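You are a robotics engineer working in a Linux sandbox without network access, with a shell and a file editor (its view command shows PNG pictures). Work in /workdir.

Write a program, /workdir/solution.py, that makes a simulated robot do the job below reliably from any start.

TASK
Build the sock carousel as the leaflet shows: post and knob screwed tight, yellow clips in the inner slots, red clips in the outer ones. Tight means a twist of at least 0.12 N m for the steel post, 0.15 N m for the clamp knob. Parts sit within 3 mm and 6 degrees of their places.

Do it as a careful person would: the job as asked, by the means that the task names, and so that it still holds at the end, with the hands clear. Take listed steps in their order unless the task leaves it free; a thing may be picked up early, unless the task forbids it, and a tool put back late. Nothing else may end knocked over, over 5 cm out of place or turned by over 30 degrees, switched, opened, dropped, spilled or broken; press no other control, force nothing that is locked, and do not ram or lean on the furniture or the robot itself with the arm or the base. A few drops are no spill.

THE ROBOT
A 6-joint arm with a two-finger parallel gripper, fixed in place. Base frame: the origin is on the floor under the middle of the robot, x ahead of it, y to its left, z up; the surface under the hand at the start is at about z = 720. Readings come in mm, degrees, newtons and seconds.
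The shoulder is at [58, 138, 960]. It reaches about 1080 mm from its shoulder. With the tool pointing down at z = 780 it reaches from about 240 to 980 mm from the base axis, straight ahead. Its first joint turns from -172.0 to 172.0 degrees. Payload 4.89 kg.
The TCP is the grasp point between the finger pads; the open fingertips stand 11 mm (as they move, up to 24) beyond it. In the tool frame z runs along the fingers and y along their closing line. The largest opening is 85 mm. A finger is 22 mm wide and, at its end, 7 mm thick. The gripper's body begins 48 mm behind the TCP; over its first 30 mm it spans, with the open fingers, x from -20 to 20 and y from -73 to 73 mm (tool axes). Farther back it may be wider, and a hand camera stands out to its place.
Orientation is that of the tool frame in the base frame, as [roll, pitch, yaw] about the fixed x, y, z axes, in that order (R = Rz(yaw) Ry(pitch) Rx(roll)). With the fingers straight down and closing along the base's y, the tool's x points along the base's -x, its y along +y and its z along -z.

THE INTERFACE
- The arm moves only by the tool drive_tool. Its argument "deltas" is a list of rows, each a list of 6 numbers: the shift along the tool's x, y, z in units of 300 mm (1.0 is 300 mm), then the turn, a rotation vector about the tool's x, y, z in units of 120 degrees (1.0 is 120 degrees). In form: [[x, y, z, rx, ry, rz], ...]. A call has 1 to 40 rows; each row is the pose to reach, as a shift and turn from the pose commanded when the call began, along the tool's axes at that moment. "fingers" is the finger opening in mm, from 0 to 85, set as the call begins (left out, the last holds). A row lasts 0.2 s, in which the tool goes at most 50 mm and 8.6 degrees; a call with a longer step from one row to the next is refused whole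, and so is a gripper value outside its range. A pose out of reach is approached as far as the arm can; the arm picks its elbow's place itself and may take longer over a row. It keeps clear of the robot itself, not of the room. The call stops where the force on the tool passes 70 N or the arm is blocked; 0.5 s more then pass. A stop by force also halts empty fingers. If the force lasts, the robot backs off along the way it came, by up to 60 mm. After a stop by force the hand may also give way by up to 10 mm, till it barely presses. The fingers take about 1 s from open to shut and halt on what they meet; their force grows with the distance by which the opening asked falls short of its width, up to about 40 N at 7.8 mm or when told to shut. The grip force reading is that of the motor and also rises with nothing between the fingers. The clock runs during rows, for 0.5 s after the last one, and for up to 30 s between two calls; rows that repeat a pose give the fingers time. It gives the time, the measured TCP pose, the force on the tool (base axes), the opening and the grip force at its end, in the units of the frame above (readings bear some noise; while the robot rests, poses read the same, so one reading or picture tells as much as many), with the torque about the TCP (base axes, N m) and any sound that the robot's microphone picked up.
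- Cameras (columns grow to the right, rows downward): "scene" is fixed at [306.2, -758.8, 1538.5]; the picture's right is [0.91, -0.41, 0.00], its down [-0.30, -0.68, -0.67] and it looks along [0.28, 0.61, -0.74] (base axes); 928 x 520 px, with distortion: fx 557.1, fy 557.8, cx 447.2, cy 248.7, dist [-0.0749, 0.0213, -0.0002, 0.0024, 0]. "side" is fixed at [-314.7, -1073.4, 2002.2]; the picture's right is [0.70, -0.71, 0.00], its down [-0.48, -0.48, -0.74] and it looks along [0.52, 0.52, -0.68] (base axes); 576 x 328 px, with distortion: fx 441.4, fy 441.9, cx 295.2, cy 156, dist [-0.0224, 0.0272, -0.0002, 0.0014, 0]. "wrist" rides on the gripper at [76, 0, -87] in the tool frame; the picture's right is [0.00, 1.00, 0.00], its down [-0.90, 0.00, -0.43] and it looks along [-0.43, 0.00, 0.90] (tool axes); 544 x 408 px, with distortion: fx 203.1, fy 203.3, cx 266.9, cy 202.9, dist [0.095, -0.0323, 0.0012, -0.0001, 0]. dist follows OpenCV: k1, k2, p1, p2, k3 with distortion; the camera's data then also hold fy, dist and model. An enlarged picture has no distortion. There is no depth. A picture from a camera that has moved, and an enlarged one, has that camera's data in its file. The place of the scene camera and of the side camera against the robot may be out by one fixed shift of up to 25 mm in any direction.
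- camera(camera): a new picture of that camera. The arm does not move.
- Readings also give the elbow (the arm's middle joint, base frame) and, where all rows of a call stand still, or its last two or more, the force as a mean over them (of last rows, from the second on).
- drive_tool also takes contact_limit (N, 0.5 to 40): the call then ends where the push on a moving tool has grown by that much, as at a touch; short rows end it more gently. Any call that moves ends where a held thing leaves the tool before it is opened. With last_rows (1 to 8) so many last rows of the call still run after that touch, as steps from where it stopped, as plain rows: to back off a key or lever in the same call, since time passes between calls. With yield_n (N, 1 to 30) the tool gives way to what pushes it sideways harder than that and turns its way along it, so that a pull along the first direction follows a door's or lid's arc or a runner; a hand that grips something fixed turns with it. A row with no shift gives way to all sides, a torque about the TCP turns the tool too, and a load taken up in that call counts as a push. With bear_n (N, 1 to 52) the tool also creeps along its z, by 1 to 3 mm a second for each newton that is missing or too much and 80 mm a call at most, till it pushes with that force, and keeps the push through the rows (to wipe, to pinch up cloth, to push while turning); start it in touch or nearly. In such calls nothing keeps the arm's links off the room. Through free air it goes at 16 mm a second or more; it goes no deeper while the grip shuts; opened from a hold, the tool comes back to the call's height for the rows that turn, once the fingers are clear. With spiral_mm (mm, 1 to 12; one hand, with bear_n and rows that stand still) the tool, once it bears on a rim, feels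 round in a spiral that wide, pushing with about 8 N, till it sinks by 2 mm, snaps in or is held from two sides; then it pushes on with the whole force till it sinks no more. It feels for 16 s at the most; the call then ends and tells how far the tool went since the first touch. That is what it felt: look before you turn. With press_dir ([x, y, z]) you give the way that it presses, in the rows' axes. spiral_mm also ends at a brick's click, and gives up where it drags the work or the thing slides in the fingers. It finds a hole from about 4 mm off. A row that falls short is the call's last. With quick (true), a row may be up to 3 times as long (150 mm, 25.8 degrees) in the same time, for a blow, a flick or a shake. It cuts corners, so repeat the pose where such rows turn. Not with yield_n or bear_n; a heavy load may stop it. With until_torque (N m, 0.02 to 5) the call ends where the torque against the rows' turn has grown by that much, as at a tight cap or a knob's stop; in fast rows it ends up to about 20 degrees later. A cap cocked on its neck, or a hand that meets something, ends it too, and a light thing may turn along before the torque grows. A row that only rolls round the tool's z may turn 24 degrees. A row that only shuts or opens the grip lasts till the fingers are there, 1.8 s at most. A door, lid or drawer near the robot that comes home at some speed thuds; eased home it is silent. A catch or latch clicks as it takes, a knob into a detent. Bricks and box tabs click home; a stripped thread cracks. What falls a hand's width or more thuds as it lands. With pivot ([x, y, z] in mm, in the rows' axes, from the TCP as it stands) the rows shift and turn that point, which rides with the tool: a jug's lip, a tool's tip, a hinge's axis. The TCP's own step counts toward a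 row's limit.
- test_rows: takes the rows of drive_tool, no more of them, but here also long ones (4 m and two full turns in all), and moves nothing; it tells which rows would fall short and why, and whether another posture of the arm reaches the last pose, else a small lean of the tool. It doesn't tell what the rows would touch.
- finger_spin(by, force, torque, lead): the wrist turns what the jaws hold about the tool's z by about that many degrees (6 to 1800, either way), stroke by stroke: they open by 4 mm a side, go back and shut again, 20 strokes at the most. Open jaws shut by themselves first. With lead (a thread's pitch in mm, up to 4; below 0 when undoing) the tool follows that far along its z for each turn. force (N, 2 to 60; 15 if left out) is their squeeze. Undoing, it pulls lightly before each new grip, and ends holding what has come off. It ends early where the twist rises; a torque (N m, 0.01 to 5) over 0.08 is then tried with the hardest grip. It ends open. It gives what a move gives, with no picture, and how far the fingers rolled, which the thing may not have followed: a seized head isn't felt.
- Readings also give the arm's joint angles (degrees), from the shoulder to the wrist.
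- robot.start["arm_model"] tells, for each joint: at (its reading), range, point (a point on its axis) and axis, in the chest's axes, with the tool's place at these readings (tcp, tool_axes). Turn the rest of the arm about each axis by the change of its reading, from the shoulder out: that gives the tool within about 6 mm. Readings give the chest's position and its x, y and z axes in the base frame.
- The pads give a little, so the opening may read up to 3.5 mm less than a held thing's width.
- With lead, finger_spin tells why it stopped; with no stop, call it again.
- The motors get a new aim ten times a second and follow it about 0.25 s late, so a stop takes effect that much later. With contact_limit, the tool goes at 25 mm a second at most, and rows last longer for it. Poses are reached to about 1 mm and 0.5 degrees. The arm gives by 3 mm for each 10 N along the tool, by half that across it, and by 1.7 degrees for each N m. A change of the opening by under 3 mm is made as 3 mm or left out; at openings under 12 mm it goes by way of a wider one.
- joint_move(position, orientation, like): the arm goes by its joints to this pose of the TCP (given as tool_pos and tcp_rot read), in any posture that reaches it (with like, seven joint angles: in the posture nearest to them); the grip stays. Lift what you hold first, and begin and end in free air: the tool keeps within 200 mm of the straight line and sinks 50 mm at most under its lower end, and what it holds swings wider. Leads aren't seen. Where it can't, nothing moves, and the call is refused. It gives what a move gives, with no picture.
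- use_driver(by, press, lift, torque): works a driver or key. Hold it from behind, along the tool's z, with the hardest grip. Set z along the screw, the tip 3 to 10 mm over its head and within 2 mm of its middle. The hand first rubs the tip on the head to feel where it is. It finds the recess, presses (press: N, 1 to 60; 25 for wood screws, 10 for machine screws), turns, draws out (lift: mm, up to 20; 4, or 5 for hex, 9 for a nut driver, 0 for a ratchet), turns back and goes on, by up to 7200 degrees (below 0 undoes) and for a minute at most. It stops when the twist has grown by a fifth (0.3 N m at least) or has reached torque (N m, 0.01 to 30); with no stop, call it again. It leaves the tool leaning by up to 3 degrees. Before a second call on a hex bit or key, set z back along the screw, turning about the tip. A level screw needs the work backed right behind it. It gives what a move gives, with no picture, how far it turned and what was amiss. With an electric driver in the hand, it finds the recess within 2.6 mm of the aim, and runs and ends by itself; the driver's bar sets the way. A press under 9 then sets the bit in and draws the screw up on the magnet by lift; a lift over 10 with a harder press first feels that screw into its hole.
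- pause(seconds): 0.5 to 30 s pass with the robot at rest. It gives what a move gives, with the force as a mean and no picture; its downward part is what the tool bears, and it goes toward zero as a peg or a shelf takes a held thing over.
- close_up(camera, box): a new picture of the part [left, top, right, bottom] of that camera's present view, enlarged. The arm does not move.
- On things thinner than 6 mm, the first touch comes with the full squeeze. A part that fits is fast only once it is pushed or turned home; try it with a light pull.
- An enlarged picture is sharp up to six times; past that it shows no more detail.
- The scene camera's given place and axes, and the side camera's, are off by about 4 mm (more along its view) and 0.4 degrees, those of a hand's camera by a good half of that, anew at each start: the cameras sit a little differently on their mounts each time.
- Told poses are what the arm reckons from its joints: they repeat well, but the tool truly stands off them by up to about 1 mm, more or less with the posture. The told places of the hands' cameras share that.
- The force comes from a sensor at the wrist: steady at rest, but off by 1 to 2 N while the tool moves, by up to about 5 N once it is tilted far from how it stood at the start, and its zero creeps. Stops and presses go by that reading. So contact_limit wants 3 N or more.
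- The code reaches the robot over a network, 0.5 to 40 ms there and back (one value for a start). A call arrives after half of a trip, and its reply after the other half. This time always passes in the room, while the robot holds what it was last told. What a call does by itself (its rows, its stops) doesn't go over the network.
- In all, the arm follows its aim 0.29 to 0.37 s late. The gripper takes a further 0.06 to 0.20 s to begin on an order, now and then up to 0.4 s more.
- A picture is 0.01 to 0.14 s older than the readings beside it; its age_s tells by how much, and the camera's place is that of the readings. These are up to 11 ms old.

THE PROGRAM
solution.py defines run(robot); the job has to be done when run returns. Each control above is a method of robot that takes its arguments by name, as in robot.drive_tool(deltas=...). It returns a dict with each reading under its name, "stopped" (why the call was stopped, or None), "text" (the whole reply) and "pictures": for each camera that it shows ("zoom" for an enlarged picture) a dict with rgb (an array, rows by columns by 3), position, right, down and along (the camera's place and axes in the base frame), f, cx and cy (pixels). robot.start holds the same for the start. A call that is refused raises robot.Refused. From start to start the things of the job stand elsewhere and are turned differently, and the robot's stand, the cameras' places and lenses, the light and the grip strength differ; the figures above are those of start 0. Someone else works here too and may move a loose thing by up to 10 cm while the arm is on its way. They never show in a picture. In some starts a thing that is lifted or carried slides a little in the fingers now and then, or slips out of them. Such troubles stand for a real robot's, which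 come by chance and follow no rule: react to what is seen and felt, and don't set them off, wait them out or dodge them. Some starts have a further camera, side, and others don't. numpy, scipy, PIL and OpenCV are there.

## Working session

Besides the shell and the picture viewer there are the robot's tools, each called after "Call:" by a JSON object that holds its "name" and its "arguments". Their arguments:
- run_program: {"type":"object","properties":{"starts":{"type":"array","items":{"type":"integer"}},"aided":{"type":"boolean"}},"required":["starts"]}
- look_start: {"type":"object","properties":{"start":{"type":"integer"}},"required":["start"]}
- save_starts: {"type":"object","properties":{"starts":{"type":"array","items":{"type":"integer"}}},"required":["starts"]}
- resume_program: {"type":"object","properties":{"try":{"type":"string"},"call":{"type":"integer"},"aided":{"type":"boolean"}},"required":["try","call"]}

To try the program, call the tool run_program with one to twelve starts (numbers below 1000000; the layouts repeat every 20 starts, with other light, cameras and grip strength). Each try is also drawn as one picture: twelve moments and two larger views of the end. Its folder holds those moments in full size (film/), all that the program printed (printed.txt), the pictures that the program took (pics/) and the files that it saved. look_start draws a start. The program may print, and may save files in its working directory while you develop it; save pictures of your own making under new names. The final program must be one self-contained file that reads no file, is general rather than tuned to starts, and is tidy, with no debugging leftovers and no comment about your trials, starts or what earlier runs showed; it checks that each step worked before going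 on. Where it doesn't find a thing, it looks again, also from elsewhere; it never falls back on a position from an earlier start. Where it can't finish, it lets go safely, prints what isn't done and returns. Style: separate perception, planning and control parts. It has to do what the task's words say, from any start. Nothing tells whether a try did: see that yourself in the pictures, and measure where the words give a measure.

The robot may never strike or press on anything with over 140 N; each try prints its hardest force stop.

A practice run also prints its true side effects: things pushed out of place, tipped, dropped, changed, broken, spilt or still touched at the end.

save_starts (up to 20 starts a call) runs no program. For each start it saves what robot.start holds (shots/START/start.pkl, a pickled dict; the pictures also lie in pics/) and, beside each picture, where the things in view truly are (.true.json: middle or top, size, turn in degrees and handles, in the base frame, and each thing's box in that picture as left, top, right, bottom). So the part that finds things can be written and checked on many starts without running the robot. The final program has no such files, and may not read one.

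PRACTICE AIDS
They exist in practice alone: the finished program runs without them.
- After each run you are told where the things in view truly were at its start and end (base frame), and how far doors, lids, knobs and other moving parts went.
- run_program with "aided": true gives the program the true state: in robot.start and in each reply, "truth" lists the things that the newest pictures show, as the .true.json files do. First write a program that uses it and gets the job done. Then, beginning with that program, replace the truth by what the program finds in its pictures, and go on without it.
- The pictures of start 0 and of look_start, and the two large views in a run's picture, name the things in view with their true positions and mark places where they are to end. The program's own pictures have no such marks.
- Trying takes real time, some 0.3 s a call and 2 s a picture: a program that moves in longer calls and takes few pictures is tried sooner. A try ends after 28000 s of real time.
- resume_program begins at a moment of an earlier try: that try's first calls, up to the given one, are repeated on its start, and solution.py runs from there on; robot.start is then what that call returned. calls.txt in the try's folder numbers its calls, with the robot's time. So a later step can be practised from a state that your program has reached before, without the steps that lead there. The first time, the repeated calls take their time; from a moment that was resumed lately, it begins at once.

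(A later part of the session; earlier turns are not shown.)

```bash
cd /workdir && cat src/d_planning.py
```

```text
# ======================================================================================
# Planning
# ======================================================================================
HOVER = 70.0        # how far the hand stands back from a grip while it looks
ROOM = 20.0         # clearance kept on the way


class Reach:
    """The arm's kinematics, with the elbow up and the wrist as it starts."""
    ROLL_LIMIT = 166.0

    def __init__(self, start):
        model = start["arm_model"]
        chest = Pose(start["chest position"], np.transpose(start["chest axes"]))
        points, axes = chest(model["point"]), np.array(model["axis"]) @ chest.R.T
        self.base = points[0]
        self.sides = (points - self.base) @ axes[1]
        flat = points - np.outer(self.sides, axes[1])
        self.upper, self.fore = np.linalg.norm(flat[3] - flat[1]), np.linalg.norm(flat[4] - flat[3])
        self.wrist = abs((points[6] - points[5]) @ axes[5])
        self.hand = (chest(model["tcp"]) - points[5]) @ axes[6]

    def posture(self, p, R):
        """The wrist's two corners, the arm's plane, its span and the last joint's angle, for many poses at once."""
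        wrist = p - self.hand * R[..., 2]
        out = wrist - self.base
        swing = np.arctan2(out[..., 1], out[..., 0]) - np.arcsin(
            np.minimum(self.sides[5] / np.hypot(out[..., 0], out[..., 1]), 1))
        across = np.stack([-np.sin(swing), np.cos(swing), 0 * swing], -1)
        back = np.cross(across, R[..., 2])
        bend = np.linalg.norm(back, axis=-1)
        corner = wrist + self.wrist * back / np.maximum(bend, 1e-6)[..., None]
        span = np.linalg.norm(corner - self.sides[5] * across - self.base, axis=-1)
        roll = np.degrees(np.arctan2(-(back * R[..., 1]).sum(-1), (back * R[..., 0]).sum(-1)))
        return Posture(wrist, corner, across, bend, span, roll)

    def strain(self, p, R):
        """0 for an easy pose, more towards the arm's limits, and inf beyond them."""
        posture, longest = self.posture(p, R), self.upper + self.fore - 10
        able = (posture.span < longest) & (posture.span > 230) & (posture.bend > 0.45)
        effort = 3 * ramp(posture.span, longest - 50, longest) + 2 * ramp(posture.bend, 0.8, 0.45)
        effort = effort + 2 * ramp(abs(posture.roll), 130, self.ROLL_LIMIT) + (posture.roll / 150) ** 2
        return np.where(able & (abs(posture.roll) < self.ROLL_LIMIT), effort, np.inf)

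    def reaches(self, tool, spare=0.0):
        posture = self.posture(tool.p, tool.R)
        return 220 < posture.span < self.upper + self.fore - 4 - spare and posture.bend > 0.4

    def roll(self, tool):
        return float(self.posture(tool.p, tool.R).roll)

    def rolled(self, tool, roll):
        """The same place and direction of the tool, with the last joint at this angle."""
        return tool @ upright((0, 0, 0), roll - self.roll(tool))

    def links(self, tool):
        """The arm's links, each as two ends and a radius."""
        wrist, corner, across, _, span, _ = self.posture(tool.p, tool.R)
        end = corner - (self.sides[5] - self.sides[4]) * across
        line = unit(end - self.sides[4] * across - self.base)
        along = min((self.upper ** 2 - self.fore ** 2 + span ** 2) / (2 * span), self.upper)
        elbow = self.base + along * line + np.sqrt(self.upper ** 2 - along ** 2) * np.cross(line, across)
        return [(tool(-175 * Z), wrist - 15 * tool.R[:, 2], 45), (wrist, corner, 48), (corner, end - 12 * across, 50),
                (end, elbow + self.sides[3] * across, 48),
                (elbow + self.sides[1] * across, self.base + self.sides[1] * across, 62)]

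    def sweep(self, start, goal):
        """Closely spaced poses from one to another, round the base, with the last joint turning evenly."""
        rolls = self.roll(start), self.roll(goal)
        a, b = start.p - self.base, goal.p - self.base
        count = int(max(np.linalg.norm(b - a) / 14, abs(rolls[1] - rolls[0]) / 2.5,
                        angle_between(start.R[:, 2], goal.R[:, 2]) / 2.5)) + 1
        poses = []
        for share in np.linspace(0, 1, count + 1)[1:]:
            def between(first, last):
                return first + share * (last - first)

            radius, turn = between(np.hypot(*a[:2]), np.hypot(*b[:2])), between(bearing(a), bearing(b))
            along = between(rotation((turn - bearing(a)) * Z) @ start.R[:, 2],
                            rotation((turn - bearing(b)) * Z) @ goal.R[:, 2])
            tool = Pose(self.base + radius * heading(turn) + between(a[2], b[2]) * Z,
                        axes_from(along, heading(turn + 90)))
            poses.append(self.rolled(tool, between(*rolls)))
        return poses


Posture = collections.namedtuple("Posture", "wrist corner across bend span roll")
Grip = collections.namedtuple("Grip", "tool held width dislike")
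Grip.__doc__ = "The tool's pose in a part's frame as the fingers shut and once they hold it, and the part's width."
Route = collections.namedtuple("Route", "cost grip opening goal final")


def pinches(shape, width, face, spots, leans, depths, turns=(0,), frame=Pose(), sides=(1,), dislike=0.0):
    """Grips that close along the frame's y on a face (a rectangle in its x and z).

    The fingers come from above, leaning about y, and reach a depth beyond each spot (x, z).
    """
    tip, face = finger_tip(width), rectangle(*face).astype(np.float32)
    pad = np.insert(rectangle(-11, 11, tip - 36, tip), 1, 0, axis=1)
    boxes = np.vstack([finger_boxes(width + 1.5), BODY_BOXES + [[-3.0], [3.0]]])
    found = []
    for (x, z), lean, depth, side in itertools.product(spots, leans, depths, sides):
        along = rotation(lean * Y) @ -Z
        tool = Pose(np.array([x, 0, z]) + along * (depth - tip), axes_from(along, side * Y))
        area = cv2.intersectConvexConvex(pad.dot(tool.R.T)[:, ::2].astype(np.float32) + tool.p[::2].astype(np.float32),
                                         face)[0]
        if area > 25 and box_distance((frame @ tool).inv()(shape.cloud), boxes) > 0:
            found.append((frame @ tool, area))
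    most = max(area for _, area in found)
    tools = [(upright((0, 0, 0), turn) @ tool, area) for tool, area in found for turn in turns]
    return [Grip(tool, tool, width, dislike + min(0.8 * (most / area - 1), 5)) for tool, area in tools]


def arm_grips():
    leans, grips = np.arange(-180, 180, 15) + 0.0, []
    for along, side in itertools.product((33, 48, 70, 94, 128), (1, -1)):
        dislike = (along - 33) / 18 + 4 * (side < 0)
        across = pinches(ARM, 24, (22, 141, -10, 0), [(along, -5)], np.append(leans, (5, -5, 10, -10)), (8, 3, -2, -6),
                         sides=(side,), dislike=dislike)
        askew = [grip._replace(tool=grip.tool.turned(roll * X, about=(0, 0, -5)), dislike=grip.dislike + 3)
                 for grip in across for roll in (-18, 18) if grip.tool.R[2, 2] < -0.8]
        edgewise = pinches(ARM, 10, (22, 141, -12, 12), [(along, 0)], leans, (9, 2), sides=(side,),
                           frame=Pose(-5 * Z, rotation(90 * X)), dislike=dislike + 4)
        grips += across + askew + edgewise
    return grips


def clip_grips(shape):
    leans = np.arange(-90, 91, 10) + 0.0
    return (pinches(shape, 18, (-11, 11, 1, 11), [(0, 6)], leans, (4, 0), (0, 180))
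            + pinches(shape, 26, (-7, 7, 1, 11), [(0, 6)], leans, (4, 0), (0, 180), upright((0, 0, 0), 90), dislike=3))


@functools.lru_cache(None)
def grips_of(shape):
    """All the ways to hold a shape, and the same as arrays."""
    around, every_way, slanted = np.arange(0, 360, 15), np.arange(-180, 180, 15) + 0.0, np.arange(-40, 41, 8) + 0.0
    grips = {
        FOOT: lambda: pinches(FOOT, 8, (-3, 3, 24, 36), [(0, 30)], slanted, (4.5, 1), around),
        POST: lambda: pinches(POST, 8, (-3, 3, 122, 183), [(0, 150)], every_way, (12,), around)
        + pinches(POST, 8, (-3, 3, 122, 183), [(0, 180)], (0, -10, 10), (24, 14, 5.5), around, dislike=1)
        + pinches(POST, 22, (-3, 3, 0, 120), [(0, 100)], every_way, (8, 3), around),
        HUB: lambda: pinches(HUB, 58, (-3, 3, 1, 31), [(0, 18)], every_way, (9, 4), around),
        COVER: lambda: pinches(COVER, 56, (-3, 3, 1, 9), [(0, 5), (-6, 5), (6, 5)], slanted, (3.2, 1.5, -0.5), around),
        KNOB: lambda: pinches(KNOB, 33, (-5, 5, 4, 17), [(0, 11)], every_way, (8, 5, 2), range(0, 360, 36)),
        ARM: arm_grips,
    }.get(shape, lambda: clip_grips(shape))()
    return grips, np.array([grip.dislike for grip in grips])


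class Obstacles:
    """The table and the things on it, as far as they are in the way."""
    HAND_CORES = np.array([(0, 0, -110, 36), (0, 45, -72, 18), (0, -45, -72, 18), (50, 0, -102, 19),
                           (84, 0, -102, 19), (0, 0, -175, 45), (0, 0, -225, 45)], float)

    def __init__(self, things, level, reach):
        self.level, self.reach = level, reach
        points = np.vstack([thing.cloud for thing in things] + [[0, 0, -1000.0]])
        self.points = points[np.argsort(points[:, 2])]
        self.tree, self.heights = cKDTree(self.points), self.points[:, 2].copy()

    def over(self, height):
        return self.points[np.searchsorted(self.heights, height):]

    def clearance(self, tool, gap, load=None):
        """The room round the hand, the arm and a load (points in the tool's frame)."""
        boxes = np.vstack([finger_boxes(gap), BODY_BOXES + [[-4.0], [4.0]]])
        lowest = tool.p[2] + (boxes * tool.R[2]).min(1).sum(1).min()
        room = min(lowest - self.level, 1.5 * ROOM)
        if room < -2:
            return room
        near = self.over(lowest - room)
        near = tool.inv()(near[abs(near[:, 1] - tool.p[1]) < 200])
        near = near[((near > boxes[:, 0].min(0) - room - 2) & (near < boxes[:, 1].max(0) + room + 2)).all(1)]
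        room = min(room, box_distance(near, boxes))
        for a, b, radius in self.reach.links(tool):
            near = self.over(min(a[2], b[2]) - radius - 8 - room)[::4]
            room = min(room, segment_distance(near, a, b).min(initial=a[2] - self.level) - radius - 8)
        if load is not None:
            points = tool(load)
            room = min(room, self.tree.query(points, distance_upper_bound=2 * ROOM)[0].min(),
                       points[:, 2].min() - self.level)
        return room

    def crowd(self, tool):
        """A quick test of whether something lies well inside the hand, there or on its way up."""
        centres = tool(self.HAND_CORES[:, :3]) + np.outer((0, 60, 120), Z)[:, None]
        return (self.tree.query(centres, distance_upper_bound=45)[0] < self.HAND_CORES[:, 3]).any()

    def overhang(self, points):
        """Whether anything is in the way of points that rise."""
        high = self.over(points[:, 2].max() + 25)
        return len(high) > 0 and cKDTree(high[:, :2]).query(points[::3, :2])[0].min() < 9

    def above(self, tool, height):
        """The pose raised to a height, and drawn in as far as the arm needs."""
        raised = tool.shifted(max(height - tool.p[2], 0) * Z)
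        inward = -heading(bearing(tool.p - self.reach.base))
        for _ in range(30 if raised.p[2] > tool.p[2] else 0):
            if self.reach.reaches(raised, 15):
                break
            raised = raised.shifted(10 * inward)
        return raised

    def way(self, start, goal, gap, load=None):
        """The legs of the lowest clear way from one pose to another, or None."""
        ends = [(end.p, self.clearance(end, gap, load) - 1.5) for end in (start, goal)]

        def clear(tool, wanted):
            needed = min([wanted] + [room + 0.2 * max(np.linalg.norm(tool.p - p) - 70, 0) for p, room in ends])
            return self.reach.reaches(tool) and self.clearance(tool, gap, load) >= needed

        heights = np.arange(min(start.p[2], goal.p[2], self.level + 479), self.level + 480, 35)
        for wanted, height in itertools.product((ROOM, 10, 4), heights):
            corners = [start, self.above(start, height), self.above(goal, height), goal]
            legs = [self.reach.sweep(a, b) for a, b in zip(corners, corners[1:]) if max(a.apart(b)) > 0.01]
            if all(clear(tool, wanted) for leg in legs for tool in leg[::-2]):
                return legs
        return None


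def awkwardness(reach, p, R, rise):
    """The cost of many tool poses, from which the tool must also rise and draw back."""
    lean = np.degrees(np.arccos(np.clip(-R[:, 2, 2], -1, 1)))
    glance = np.degrees(np.arccos(np.clip(-R[:, 2] @ HAND_CAMERA.R[:, 2], -1, 1)))
    cost = (lean / 22) ** 2 + (R[:, 2, 1] / 0.25) ** 2 + (np.maximum(glance - 50, 0) / 15) ** 2
    strain = np.max([reach.strain(p + shift, R) for shift in (0, (rise + 40) * Z, -HOVER * R[..., 2])], axis=0)
    return np.where(lean < 95, cost + strain, np.inf)


class Stance:
    """What it costs to hold a shape by each of its grips while it stands at one of some poses.

    rise is how far it must be lifted along its z to come free; None for a thing that is picked up where it lies.
    """

    def __init__(self, shape, poses, obstacles, rise=None):
        self.shape, self.grips, self.poses, self.obstacles = shape, grips_of(shape)[0], poses, obstacles
        self.tools = [grip.tool if rise is None else grip.held for grip in self.grips]
        own_p, own_R = np.array([tool.p for tool in self.tools]), np.array([tool.R for tool in self.tools])
        self.bound = np.column_stack([awkwardness(obstacles.reach, pose(own_p), pose.R @ own_R, rise or 0)
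                                      for pose in poses])
        self.known = {}

    def check(self, number, pose):
        """The cost of the tightness round one grip, and the opening that suits it."""
        tool, width, room = pose @ self.tools[number], self.grips[number].width, self.obstacles.clearance
        hover = tool @ Pose(-HOVER * Z)
        if self.obstacles.crowd(tool) or self.obstacles.crowd(hover) or (shut := room(tool, width)) < 1:
            return np.inf, None
        overhead = min(room(end.shifted(rise * Z), width + 8) for end in (tool, hover) for rise in (45, 90, 135))
        for opening, cost in ((width + 14, 0), (width + 8, 1)) if overhead > 6 else ():
            opened = min(room(tool @ Pose(-back * Z), opening) for back in (0, 20, 45, HOVER))
            if opened >= 1:
                return cost + 2 * ramp(min(shut + 3, opened), 9, 1) + 2 * ramp(overhead, ROOM, 6), opening
        return np.inf, None

    def best(self, number):
        """The cost, opening and pose that are best for one grip."""
        if number not in self.known:
            best = np.inf, None, None
            for column in np.argsort(self.bound[number])[:8]:
                if self.bound[number, column] + 0.5 >= best[0]:
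                    break
                cost, opening = self.check(number, self.poses[column])
                if self.bound[number, column] + cost < best[0]:
                    best = self.bound[number, column] + cost, opening, self.poses[column]
            self.known[number] = best
        return self.known[number]

    def is_open(self):
        """Whether there is any grip at all."""
        bound = self.bound.min(1) + grips_of(self.shape)[1]
        return any(self.best(number)[0] < np.inf for number in np.argsort(bound)[:1500])


def transfer(source, target, dislike, ceiling=np.inf, final=True):
    """The cheapest grip that works in two stances."""
    bound = dislike + source.bound.min(1) + target.bound.min(1)
    best, passed = Route(ceiling, None, None, None, final), 0
    for number in np.argsort(bound)[:1500]:
        if bound[number] + 0.5 >= best.cost or passed > 25:
            break
        cost, opening, _ = source.best(number)
        if cost + dislike[number] + target.bound[number].min() < best.cost:
            more, _, goal = target.best(number)
            passed += more < np.inf
            if dislike[number] + cost + more < best.cost:
                best = Route(dislike[number] + cost + more, source.grips[number], opening, goal, final)
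    return best


class World:
    """Everything that is known about the table, and the plans that follow from it."""
    REGRIP_COST = 9.0

    def __init__(self, reach):
        self.reach, self.level, self.table, self.things = reach, TABLE_HEIGHT, None, []
        self.shunned = []

    def all(self, shape, fitted=None):
        return [thing for thing in self.things if thing.shape is shape and fitted in (None, thing.fitted)]

    def carousel(self):
        return [thing for thing in self.things if thing.fitted]

    def move_carousel(self, motion):
        for thing in self.carousel():
            thing.pose = motion @ thing.pose

    def settle(self, thing, pose):
        """Takes a new measure of a fitted part, and moves along what must have gone with it."""
        shift = (pose(thing.shape.centre) - thing.middle) * (1, 1, 0)
        if thing.shape is not ARM and np.linalg.norm(shift) > 1.5:
            self.move_carousel(Pose(shift))
        motion = pose @ thing.pose.inv()
        carried = {HUB: (ARM,), ARM: CLIP_SLOTS}.get(thing.shape, ())
        for other in [other for other in self.carousel() if other.shape in carried
                      and (thing.shape is HUB or np.linalg.norm((other.middle - thing.middle)[:2]) < 60)]:
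            other.pose = motion @ other.pose
        thing.pose = pose

    def obstacles(self, *without):
        return Obstacles([thing for thing in self.things if thing not in without], self.level, self.reach)

    def dislike(self, shape):
        """The grips' own costs, and more for those near one that has failed."""
        grips, dislike = grips_of(shape)
        for failed in (grip for other, grip in self.shunned if other is shape):
            dislike = dislike + [4.0 * (np.trace(grip.tool.R.T @ failed.tool.R) > 2.9) for grip in grips]
        return dislike

    def route(self, thing, goals, rise):
        """How to take a thing to one of its goals or, failing that, to a place where it can be gripped anew."""
        shape, obstacles, dislike = thing.shape, self.obstacles(thing), self.dislike(thing.shape)
        if obstacles.overhang(thing.cloud):
            return None
        source, target = Stance(shape, [thing.pose], obstacles), Stance(shape, goals, obstacles, rise)
        best = transfer(source, target, dislike)
        total = best.cost
        if total > self.REGRIP_COST + 6 and shape in LAYOVERS and source.is_open():
            for pose in self.layovers(thing):
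                ceiling = total - self.REGRIP_COST
                onward = transfer(Stance(shape, [pose], obstacles), target, dislike, ceiling)
                if onward.grip is not None:
                    first = transfer(source, Stance(shape, [pose], obstacles, 0), 0.4 * dislike,
                                     ceiling - onward.cost, final=False)
                    if first.grip is not None:
                        best, total = first, first.cost + onward.cost + self.REGRIP_COST
        return best if best.grip is not None else None

    def ground(self, without, margin):
        """Spots on the table at least a margin from its edges, and how far each is from the things on it."""
        spots = np.mgrid[300:900:15, -600:600:15].reshape(2, -1).T.astype(float)
        spots = spots[[cv2.pointPolygonTest(self.table, tuple(spot), True) > margin for spot in spots]]
        flat = np.vstack([thing.cloud[::2, :2] for thing in self.things if thing not in without])
        return np.insert(spots, 2, self.level, axis=1), cKDTree(flat).query(spots)[0]

    def layovers(self, thing):
        """Poses in free places of the table in which a thing can be left for a moment."""
        spots, room = self.ground([thing], thing.shape.radius + 25)
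        radius = np.hypot(*spots[:, :2].T)
        worth = np.minimum(room, 150) - 0.4 * np.maximum(abs(radius - 640) - 90, 0)
        worth -= 0.03 * np.linalg.norm(spots - thing.middle, axis=1)
        poses = []
        for _ in range(2):
            best = worth.argmax()
            worth[np.linalg.norm(spots - spots[best], axis=1) < 150] = -np.inf
            for rest, yaw in itertools.product(LAYOVERS[thing.shape], range(0, 360, 30)):
                pose = upright(spots[best], yaw) @ thing.shape.resting(rotation(rest))
                span = np.linalg.norm(pose(thing.shape.corners)[:, :2] - spots[best, :2], axis=1).max()
                if span + 8 < room[best] and (any(rest) or not yaw):
                    poses.append(pose)
        return poses

    def hindrance(self, spots, wanted):
        """How much the carousel would hinder the rest of the job at each spot, above all the wanted things."""
        radius = np.hypot(*spots[:, :2].T)
        cost = (np.maximum(radius - 770, 0) / 35) ** 2 + (np.maximum(520 - radius, 0) / 35) ** 2
        for thing in self.things:
            high = thing.cloud[thing.cloud[:, 2] > self.level + 115, :2]
            if thing.fitted or thing.shape in FIXTURES:
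                continue
            if thing.shape in PARTS:
                weight = 20 if thing in wanted else {POST: 0, HUB: 0.5, ARM: 1.5}.get(thing.shape, 7)
                cost += weight * ramp(np.linalg.norm((spots - thing.middle)[:, :2], axis=1), 260, 160) ** 2
            elif len(high):
                cost += 20 * ramp(cKDTree(high).query(spots[:, :2])[0], 260, 160) ** 2
        return cost

    def better_site(self, wanted=()):
        """A place that is worth carrying the carousel to, and how high to lift it on the way; None if none is."""
        here = self.all(FOOT)[0].pose.p
        spots, room = self.ground(self.carousel(), 90)
        far = np.linalg.norm(spots - here, axis=1)
        cost = self.hindrance(spots, wanted) + 2 + far / 120 + 1.5 * ramp(room, 110, 82)
        cost[(room < 82) | (far < 35)] = np.inf
        low = self.obstacles(*self.carousel()).points[::3]
        best = self.hindrance(here[None], wanted)[0] + 6 * bool(wanted), None
        for number in np.argsort(cost)[:200]:
            under = low[segment_distance(low * (1, 1, 0), here * (1, 1, 0), spots[number] * (1, 1, 0)) < 78]
            over = max(under[:, 2].max(initial=0) - self.level, 0)
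            if over < 45 and cost[number] + 8 * bool(over) < best[0]:
                best = cost[number] + 8 * bool(over), (spots[number], over)
        return best[1]

    def handle(self):
        """The part by which the carousel is carried."""
        return (self.all(KNOB, fitted=True) or self.all(POST, fitted=True) or self.all(FOOT))[0]

    def carrying_route(self, site):
        handle = self.handle()
        goal = handle.pose.shifted((site - self.all(FOOT)[0].pose.p) * (1, 1, 0))
        route = transfer(Stance(handle.shape, [handle.pose], self.obstacles(handle)),
                         Stance(handle.shape, [goal], self.obstacles(*self.carousel()), 0), self.dislike(handle.shape))
        return route if route.grip is not None else None

    def viewpoint(self, point, distance, now, gap, yaws=None, leans=(0, -20, 20, -40), load=None):
        """A pose near the present one from which the hand camera sees a point, or None."""
        obstacles, ray = self.obstacles(), unit((-0.3, 0, 1))
        facing = bearing(-now.R[:, 0])
        yaws = facing + np.array([0, 30, -30, 60, -60, 100, -100, 140, -140, 180]) if yaws is None else yaws
        for farther, lean, yaw in itertools.product((0, 60, 140), leans, yaws):
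            R = pointing_down(yaw) @ rotation(lean * Y)
            tool = Pose(point - R @ (HAND_CAMERA.p + (distance + farther) * ray), R)
            if self.reach.strain(tool.p, R) < np.inf and obstacles.clearance(tool, gap, load) > 15:
                return tool
        return None


LAYOVERS = {ARM: [(0, 10.4, 0), (0, -90, 0)], HUB: [(0, 0, 0), ON_SIDE], KNOB: [(0, 0, 0), ON_SIDE], COVER: [(0, 0, 0)]}
```

```bash
cd /workdir && cat src/e_control.py src/f_scout.py
```

```text
# ======================================================================================
# Control
# ======================================================================================
class Trouble(Exception):
    """Something did not go as planned, and the table has to be looked over again."""


class Hand:
    """Moves the tool, works the fingers and takes pictures."""
    ROW_SHIFT, ROW_TURN, ROW_ROLL, MOST_ROWS = 46.0, 8.2, 23.0, 40

    def __init__(self, robot, lens):
        self.robot, self.lens = robot, lens
        self.read(robot.start)
        self.camera = robot.start["pictures"]["wrist"]

    def read(self, reply):
        self.tool = Pose(reply["tool_pos"], Rotation.from_euler("xyz", reply["tcp_rot"], degrees=True).as_matrix())
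        self.gap, self.force, self.torque = reply["finger_gap"], np.array(reply["ft_force"]), np.array(reply["torque"])
        self.stopped = reply["stopped"]

    def send(self, rows, **options):
        """Rows of shifts in mm and turns in degrees; tells whether they all ran."""
        deltas = (np.array(rows, float) / (300, 300, 300, 120, 120, 120)).tolist()
        try:
            self.read(self.robot.drive_tool(deltas=deltas, **options))
        except self.robot.Refused as refusal:
            raise Trouble(f"a move was refused ({refusal})") from None
        return not self.stopped

    def follow(self, poses, **options):
        """One row for each pose, in as many calls as it takes."""
        while poses:
            steps, poses = [self.tool.inv() @ pose for pose in poses[:self.MOST_ROWS]], poses[self.MOST_ROWS:]
            if not self.send([np.concatenate([step.p, rotation_vector(step.R)]) for step in steps], **options):
                return False
        return True

    def along(self, legs, pace=1.0, **options):
        """Follows closely spaced poses in rows as long as is allowed, and eases into the last."""
        poses, last = [], self.tool
        for leg in legs:
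            for pose, following in zip(leg, leg[1:] + [None]):
                if following is None or max(np.divide(last.apart(following), (self.ROW_SHIFT, self.ROW_TURN))) > pace:
                    poses.append(pose)
                    last = pose
        if not poses:
            return True
        return self.follow(poses[:-1] + [([self.tool] + poses)[-2].towards(last, 0.75), last, last], **options)

    def line(self, goal, step, start=None):
        start = start or self.tool
        count = int(max(np.divide(start.apart(goal), (step, 6.0)))) + 1
        return [start.towards(goal, share) for share in np.linspace(0, 1, count + 1)[1:]]

    def move(self, *goals, step=30.0, **options):
        """Straight to each goal in turn; tells whether nothing stopped it."""
        poses = []
        for goal in goals:
            poses += self.line(goal, step, poses[-1] if poses else None)
        return self.follow(poses + poses[-1:], **options)

    def set_fingers(self, opening):
        self.send([np.zeros(6)], fingers=float(np.clip(opening, 0, 85)))
        return self.gap

    def roll(self, angle, advance=0.0, step=ROW_ROLL, **options):
        """Turns about the tool's z while going along it; tells whether nothing stopped it."""
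        count = int(np.ceil(abs(angle) / step))
        return self.send(np.outer(np.arange(1, count + 1) / count, (0, 0, advance, 0, 0, angle)), **options)

    def feel_in(self, direction, width, force):
        """Presses along a direction and feels round for a hole."""
        self.send(np.zeros((2, 6)), bear_n=force, spiral_mm=width, press_dir=(self.tool.R.T @ direction).tolist())

    def wide_view(self):
        height, width = self.camera["rgb"].shape[:2]
        return self.view_box(self.camera["cx"], 0.285 * height, 0.285 * width)

    def view(self, points, margin=12.0):
        """An enlarged picture that takes in the points and a margin round them."""
        height, width = self.camera["rgb"].shape[:2]
        seen = (self.tool @ HAND_CAMERA).inv()(points)
        depth = np.maximum(seen[:, 2:], 30)
        rays = np.clip(seen[:, :2] / depth, -1.5, 1.5)
        square = np.minimum((rays ** 2).sum(1, keepdims=True), 2)
        bulge = 1 + self.camera["dist"][0] * square + self.camera["dist"][1] * square ** 2
        pixels = rays * bulge * self.camera["f"] + (self.camera["cx"], self.camera["cy"])
        spare = margin * self.camera["f"] / depth
        low = np.clip((pixels - spare).min(0), 0, (width, height))
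        high = np.clip((pixels + spare).max(0), 0, (width, height))
        return self.view_box(*(low + high) / 2, max((high - low) * (1, width / height)) / 2)

    def view_box(self, column, row, half_width):
        size = np.array(self.camera["rgb"].shape[1::-1])
        half = np.clip(half_width / size[0], 1 / 10, 1 / 2.2) * size
        middle = np.clip((column, row), half, size - half)
        corners = np.concatenate([middle - half, middle + half]).astype(int).tolist()
        return View(self.robot.close_up(camera="wrist", box=corners)["pictures"]["zoom"], self.lens, self.tool, self.gap)


class Mover:
    """Takes the hand, and what it holds, round the things on the table."""

    def __init__(self, hand, world):
        self.hand, self.world = hand, world
        self.held = self.grip = self.in_hand = None

    @property
    def load(self):
        return self.in_hand(self.held.shape.cloud[::3]) if self.held else None

    def travel(self, goal, opening=None):
        options = {} if opening is None or self.held else {"fingers": float(opening)}
        legs = self.world.obstacles().way(self.hand.tool, goal, max([self.hand.gap, *options.values()]), self.load)
        if legs is None:
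            raise Trouble("there is no clear way")
        self.hand.along(legs, **options)
        self.check_hold()
        if max(self.hand.tool.apart(goal)) > 6:
            raise Trouble(f"the hand did not get there ({self.hand.stopped})")

    def holds(self):
        """Whether something is in the fingers, by their opening."""
        if self.held and self.hand.stopped:
            self.hand.set_fingers(0)
        if self.held and self.hand.gap < max(self.grip.width - 5, 0.55 * self.grip.width):
            self.held = None
        return self.held is not None

    def check_hold(self):
        thing = self.held
        if thing and not self.holds():
            raise Trouble(f"the {thing.shape.name} has left the fingers")

    def take(self, thing, grip, tool):
        """Goes in from the hovering pose and shuts the fingers on a thing."""
        self.hand.move(tool, step=10, contact_limit=6)
        if self.hand.tool.apart(tool)[0] > 3 or abs(self.hand.set_fingers(0) - grip.width) > 3:
            self.hand.set_fingers(grip.width + 12)
            self.back_off()
            self.world.shunned.append((thing.shape, grip))
            raise Trouble(f"the fingers did not get hold of the {thing.shape.name}")
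        self.held, self.grip, self.in_hand = thing, grip, grip.held.inv()

    def release(self):
        """Lets go of the thing in hand and draws back."""
        thing = self.held
        thing.pose = self.hand.tool @ self.in_hand
        self.let_go()
        return thing

    def let_go(self):
        self.held = None
        self.hand.set_fingers(self.grip.width + 12)
        self.back_off()

    def back_off(self, distance=HOVER):
        self.hand.move(self.hand.tool @ Pose(-distance * Z))

    def withdraw(self):
        """Lowers what is still held onto what lies under it, lets go, and raises the hand."""
        if self.held:
            self.hand.move(self.hand.tool.shifted((self.world.level - self.hand.tool.p[2]) * Z), step=5, contact_limit=4)
            self.let_go()
        self.hand.move(self.world.obstacles().above(self.hand.tool, self.world.level + 340))

    def view_held(self):
        return self.hand.view(self.hand.tool(self.in_hand(self.held.shape.corners)))

    def view(self, points=None, margin=12.0):
        """A picture of the points, or a wide one, with the thing in hand left out."""
        view = self.hand.wide_view() if points is None else self.hand.view(points, margin)
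        if self.held:
            view.screen_off(self.held.shape, self.hand.tool @ self.in_hand)
        return view


# ======================================================================================
# Looking: where the hand camera goes, and what is made of its pictures
# ======================================================================================
class Scout:
    """Keeps the world's picture of the table up to date."""
    ROUND = [(28, 570, 0), (-8, 570, 0), (-44, 570, 0), (-42, 830, -20), (-10, 830, -20), (22, 830, -20)]
    OTHER_ROUND = [(42, 700, -8), (10, 690, -8), (-26, 690, -8), (-58, 700, -8), (-26, 480, 0), (10, 480, 0)]

    def __init__(self, mover):
        self.mover, self.hand, self.world = mover, mover.hand, mover.world
        self.lens = self.hand.lens

    def tour(self, stops):
        """Wide pictures from above: each stop is a bearing, a radius and a lean."""
        views = []
        for turn, radius, lean in stops:
            tool = Pose(radius * heading(turn) + (self.world.level + 370) * Z, pointing_down(turn) @ rotation(lean * Y))
            if self.world.obstacles().clearance(tool, 85, self.mover.load) > ROOM:
                self.mover.travel(tool, 85)
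                views.append(self.mover.view())
        return views

    def first_survey(self):
        views = self.tour(self.ROUND)
        self.lens.balance(views)
        self.take_stock(views, usual=True)
        self.calibrate()
        self.survey(views)
        if not self.world.all(FOOT):
            raise Trouble("the foot is not in view")

    def survey(self, views=None):
        """Looks the whole table over, and once more from elsewhere if something is missing."""
        views = views or self.tour(self.ROUND)
        if not self.take_stock(views, usual=True) and not self.take_stock(views):
            self.take_stock(views + self.tour(self.OTHER_ROUND))

    def take_stock(self, views, usual=False):
        """Finds everything anew, in its usual attitude or in any; tells whether nothing is missing."""
        world, plan = self.world, Plan(views, self.world.level, (760, -100), 760)
        world.table = plan.table() if world.table is None else world.table
        if world.table is None:
            raise Trouble("the table is not in view")
        allowed = plan.within(world.table, 30)
        leaflet = plan.leaflet(world.table)
        leaflets = world.all(LEAFLET) if leaflet is None else [Thing(LEAFLET, leaflet)]
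        for thing in leaflets:
            allowed &= ~plan.covered([Thing(LEAFLET_SHADE, thing.pose)])
        complete = self.find_carousel(plan, allowed)
        found = world.carousel() + leaflets
        for shape, count in FIXTURES.items():
            seen = detect(plan, shape, shape.rests, allowed, count, found, least=0.15)
            found += [Thing(shape, thing.pose) for thing in (seen if len(seen) == count else world.all(shape) or seen)]
        for shape, count in PARTS.items():
            count -= len(world.all(shape, fitted=True)) + bool(self.mover.held and self.mover.held.shape is shape)
            if count and shape is POST:
                seen = find_post(plan, allowed, found, usual)
            else:
                rests = shape.rests[:1 + (shape is ARM)] if usual else shape.rests
                seen = detect(plan, shape, rests, allowed, count, found, least=0.55) if count else []
            found += [Thing(shape, thing.pose) for thing in seen]
            complete &= len(seen) == count
        world.things = found
        return complete

    def find_carousel(self, plan, allowed):
        """Finds the foot, moves what is built on it along, and leaves that out of the plan."""
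        world = self.world
        seen = detect(plan, FOOT, FOOT.rests, allowed, 1, least=0.3)
        if seen and not world.all(FOOT):
            world.things.append(Thing(FOOT, upright(seen[0].pose.p)))
            world.things[-1].fitted = True
        elif seen and self.follow_foot(seen[0], 3.0):
            self.find_turn(plan.views)
        for view, thing in itertools.product(plan.views, world.carousel()[1:]):
            view.screen_off(thing.shape, thing.pose)
        plan.maps.clear()
        return bool(seen)

    def follow_foot(self, fit, tolerance):
        """Shifts the carousel to where the foot is seen, if that is farther off than the tolerance."""
        shift = (fit.pose.p - self.world.all(FOOT)[0].pose.p) * (1, 1, 0)
        if np.linalg.norm(shift) > tolerance:
            self.world.move_carousel(Pose(shift))
        return np.linalg.norm(shift) > tolerance

    def find_turn(self, views):
        """Finds how the hub and what it carries are turned on the post; tells whether that went well."""
        hubs, arms = self.world.all(HUB, fitted=True), self.world.all(ARM, fitted=True)
        if not hubs:
            return True
        hub = hubs[0].pose
        shape = Shape("arms", "white", [(hub.inv() @ arm.pose)(solid) for arm in arms for solid in ARM.solids[:6]]
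                      ) if arms else HUB
        best = None
        for turn in sorted(np.arange(-180, 180, 9) if 0 < len(arms) < 5 else np.arange(-36, 36, 9), key=abs):
            guess = hub.turned(turn * Z)
            fit = Fit(shape, guess, views_of(views, shape, guess), (2, 2, 1, 0.5, 0.5, 8), upright(hub.p), reach=12)
            best = fit if best is None or fit.support > best.support else best
            if best.support > 0.75:
                break
        if best.support > 0.4:
            turn = Pose().turned(wrap(best.pose.yaw - hub.yaw) * Z, about=hub.p)
            self.world.move_carousel(turn)
        return best.support > 0.4

    def find_carousel_again(self):
        """Measures the carousel from above, after it has been moved or turned."""
        foot = self.world.all(FOOT)[0]
        self.look_at(foot.pose(100 * Z), 330)
        self.sight_foot(self.mover.view(foot.pose(FOOT.corners), 20), 0.0)
        if self.world.all(HUB, fitted=True) and not self.find_turn([self.mover.view()]):
            raise Trouble("the arms are not seen")

    def look_at(self, point, distance, yaws=None):
        tool = self.world.viewpoint(point, distance, self.hand.tool, self.hand.gap, yaws, load=self.mover.load)
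        if tool is None:
            raise Trouble("there is no place to look from")
        self.mover.travel(tool)

    def calibrate(self):
        """Learns how the camera sits on the hand, from views of the hub from several sides."""
        for hub in self.world.all(HUB):
            outward, views = bearing(hub.middle), []
            for yaw, lean in ((0, -22), (0, 20), (85, 0), (-95, 0)):
                tool = self.world.viewpoint(hub.middle, 175, self.hand.tool, 85, [outward + yaw], (lean, lean - 15))
                if tool is not None:
                    self.mover.travel(tool)
                    views.append(self.hand.view(hub.pose(HUB.corners), 20))
            if len(views) > 2:
                guess = hub.pose.shifted((self.world.level - hub.cloud[:, 2].min()) * Z)
                fit = Fit(HUB, guess, views, (8, 8, 2.5, 0.2, 0.2, 8), reach=6, calibrate=True)
                if min(edges.matched.mean() if len(edges.offset) else 0 for edges in fit.found) > 0.6:
                    self.lens.correction = self.lens.correction @ fit.mount
                    self.world.level += (fit.middle - guess(HUB.centre))[2]
                    return

    def sight(self, thing):
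        """Measures a loose thing from where the hand is."""
        shape, pose, level = thing.shape, thing.pose, self.world.level
        floor = level + 34 if shape in CLIP_SLOTS and pose.tilt < 30 else -np.inf
        if shape is POST and pose.tilt < 30:
            shape = POST_TOP
        views = [self.mover.view(pose(shape.corners), 16)]
        slack = (8, 8, 4, 2, 4, 8) if shape is ARM else (8, 8, 1.5, 1, 1, 8 * bool(shape.period or pose.tilt > 30))
        fit = Fit(shape, pose, views, slack, reach=7, floor=floor)
        if fit.support < 0.85 and shape is KNOB:
            fit = best_fit([fit, Fit(shape, pose @ upright((0, 0, 0), 18), views, slack, reach=7)])
        if fit.support < 0.75:
            wider = Fit(shape, pose, views, np.maximum(slack, (12, 12, 5, 10, 10, 0)), reach=14, floor=floor)
            fit = wider if wider.support > fit.support + 0.1 else fit
        if fit.support < 0.55 or fit.seen < 40:
            raise Trouble(f"the {thing.shape.name} is not where it was")
        thing.pose = fit.pose
        return fit

    def sight_in_hand(self, view, floor=-np.inf):
        """Measures how the thing in hand lies between the fingers; what is below the floor is hidden."""
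        mover, shape = self.mover, self.mover.held.shape
        pads = view.tool @ Pose((finger_tip(view.gap) - 8) * Z)
        slack = (3, 0.7, 3, 0.7, 3, 4 * bool(shape.period) if shape.is_round else 0.7)
        view.screen, best = None, None
        for turn, reach in ((0, 4), (0, 12), (10, 10), (-10, 10), (22, 10), (-22, 10), (36, 10), (-36, 10)):
            guess = (view.tool @ mover.in_hand).turned(turn * pads.R[:, 1], about=pads.p)
            fit = Fit(shape, guess, [view], np.multiply(slack, 1 + (reach > 4)), pads, reach, floor)
            best = fit if best is None or fit.support > best.support + 0.08 else best
            if best.support > 0.75 or shape is POST:
                break
        if best.support > 0.45:
            mover.in_hand = view.tool.inv() @ best.pose
        elif shape is not POST:
            raise Trouble(f"the {shape.name} is not seen in the fingers")
        view.screen_off(shape, view.tool @ mover.in_hand)

    def screen_carousel(self, view, thing):
        """Leaves out of a view whatever of the carousel stands higher than a thing."""
        for other in self.world.carousel():
            if other.top > thing.top + 5:
                view.screen_off(other.shape, other.pose, thing.top)

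    def sight_foot(self, view, tolerance=1.5):
        foot = self.world.all(FOOT)[0]
        self.screen_carousel(view, foot)
        fit = Fit(FOOT, foot.pose, [view], (6, 6, 0.7, 0.2, 0.2, 0), reach=8)
        if fit.support < 0.35 or fit.seen < 40:
            raise Trouble("the foot is not where it was")
        self.follow_foot(fit, tolerance)

    def sight_handle(self):
        """Measures the part by which the carousel is carried."""
        handle = self.world.handle()
        view = self.mover.view(handle.pose((POST_TOP if handle.shape is POST else handle.shape).corners), 16)
        fit = self.sight_fitted(view, handle, (4, 4, 0.7, 0.2, 0.2, 0))
        if fit is None:
            raise Trouble(f"the {handle.shape.name} is not where it was")
        self.world.move_carousel(Pose((fit.middle - handle.pose(fit.shape.centre)) * (1, 1, 0)))

    def sight_fitted(self, view, thing, slack, least=0.4):
        """Measures a part of the carousel."""
        shape, floor = thing.shape, -np.inf
        if shape is POST:
            covered = self.world.all(HUB, fitted=True)
            shape, floor = POST_TOP, covered[0].pose.p[2] + 34 if covered else floor
        elif shape is ARM or shape in CLIP_SLOTS:
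            floor = thing.pose.p[2] - (11 if shape is ARM else 0.5)
        self.screen_carousel(view, thing)
        fit = Fit(shape, thing.pose, [view], slack, upright(thing.pose.p, thing.pose.yaw), 4, floor)
        if fit.support < least + 0.25:
            fit = best_fit([fit, Fit(shape, thing.pose, [view], np.multiply(slack, 2), fit.anchor, 10, floor)])
        return fit if fit.support > least and fit.seen > 12 else None

    def sits(self, thing, view):
        """The fit of a part that is seen in its place on the carousel, or None."""
        view.screen = None
        fit = self.sight_fitted(view, thing, (2, 2, 2, 2, 2, 3 * bool(thing.shape.period)), 0.35)
        return fit if fit is not None and np.linalg.norm(fit.middle - thing.pose(fit.shape.centre)) < 5 else None

    def confirm(self, thing):
        """Looks at a part on the carousel, from elsewhere too if need be; gives its fit or None."""
        marks = thing.pose((POST_TOP if thing.shape is POST else thing.shape).corners)
        for turn in (None, 70, -140):
            if turn is not None:
                yaws = bearing(-self.hand.tool.R[:, 0]) + turn + np.array([0, 40, -40, 180, 140, -140])
                self.look_at(marks.mean(0), 170, yaws)
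            if (fit := self.sits(thing, self.hand.view(marks))) is not None:
                return fit
        return None

    def inspect(self):
        """Looks the carousel over from above; gives the parts that are not in their places."""
        doubtful = [thing for thing in self.world.carousel() if thing.shape in (ARM, KNOB, *CLIP_SLOTS)]
        middle = self.world.all(FOOT)[0].pose(COVER_SEAT * Z)
        for turn in (0, 110):
            if doubtful:
                self.look_at(middle, 310, bearing(-self.hand.tool.R[:, 0]) + turn * np.array([1, -1, 0.6, -0.6, 0]))
                view = self.hand.view(middle + np.insert(circle(CAROUSEL_RADIUS, 8), 2, 0, axis=1), 0)
                doubtful = [thing for thing in doubtful if self.sits(thing, view) is None]
        return [thing for thing in doubtful if self.confirm(thing) is None]


def find_post(plan, allowed, known, usual):
    """The post, in its stand or lying on the table."""
    for stand in (thing for thing in known if thing.shape is STAND):
        guess = upright(stand.pose.p) @ IN_STAND
        fit = Fit(POST_TOP, guess, views_of(plan.views, POST_TOP, guess), (5, 5, 1, 0.5, 0.5, 0), reach=8)
        if fit.support > 0.35:
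            return [fit]
    return [] if usual else detect(plan, POST_LYING, POST.rests[1:], allowed, 1, known, least=0.4)
```

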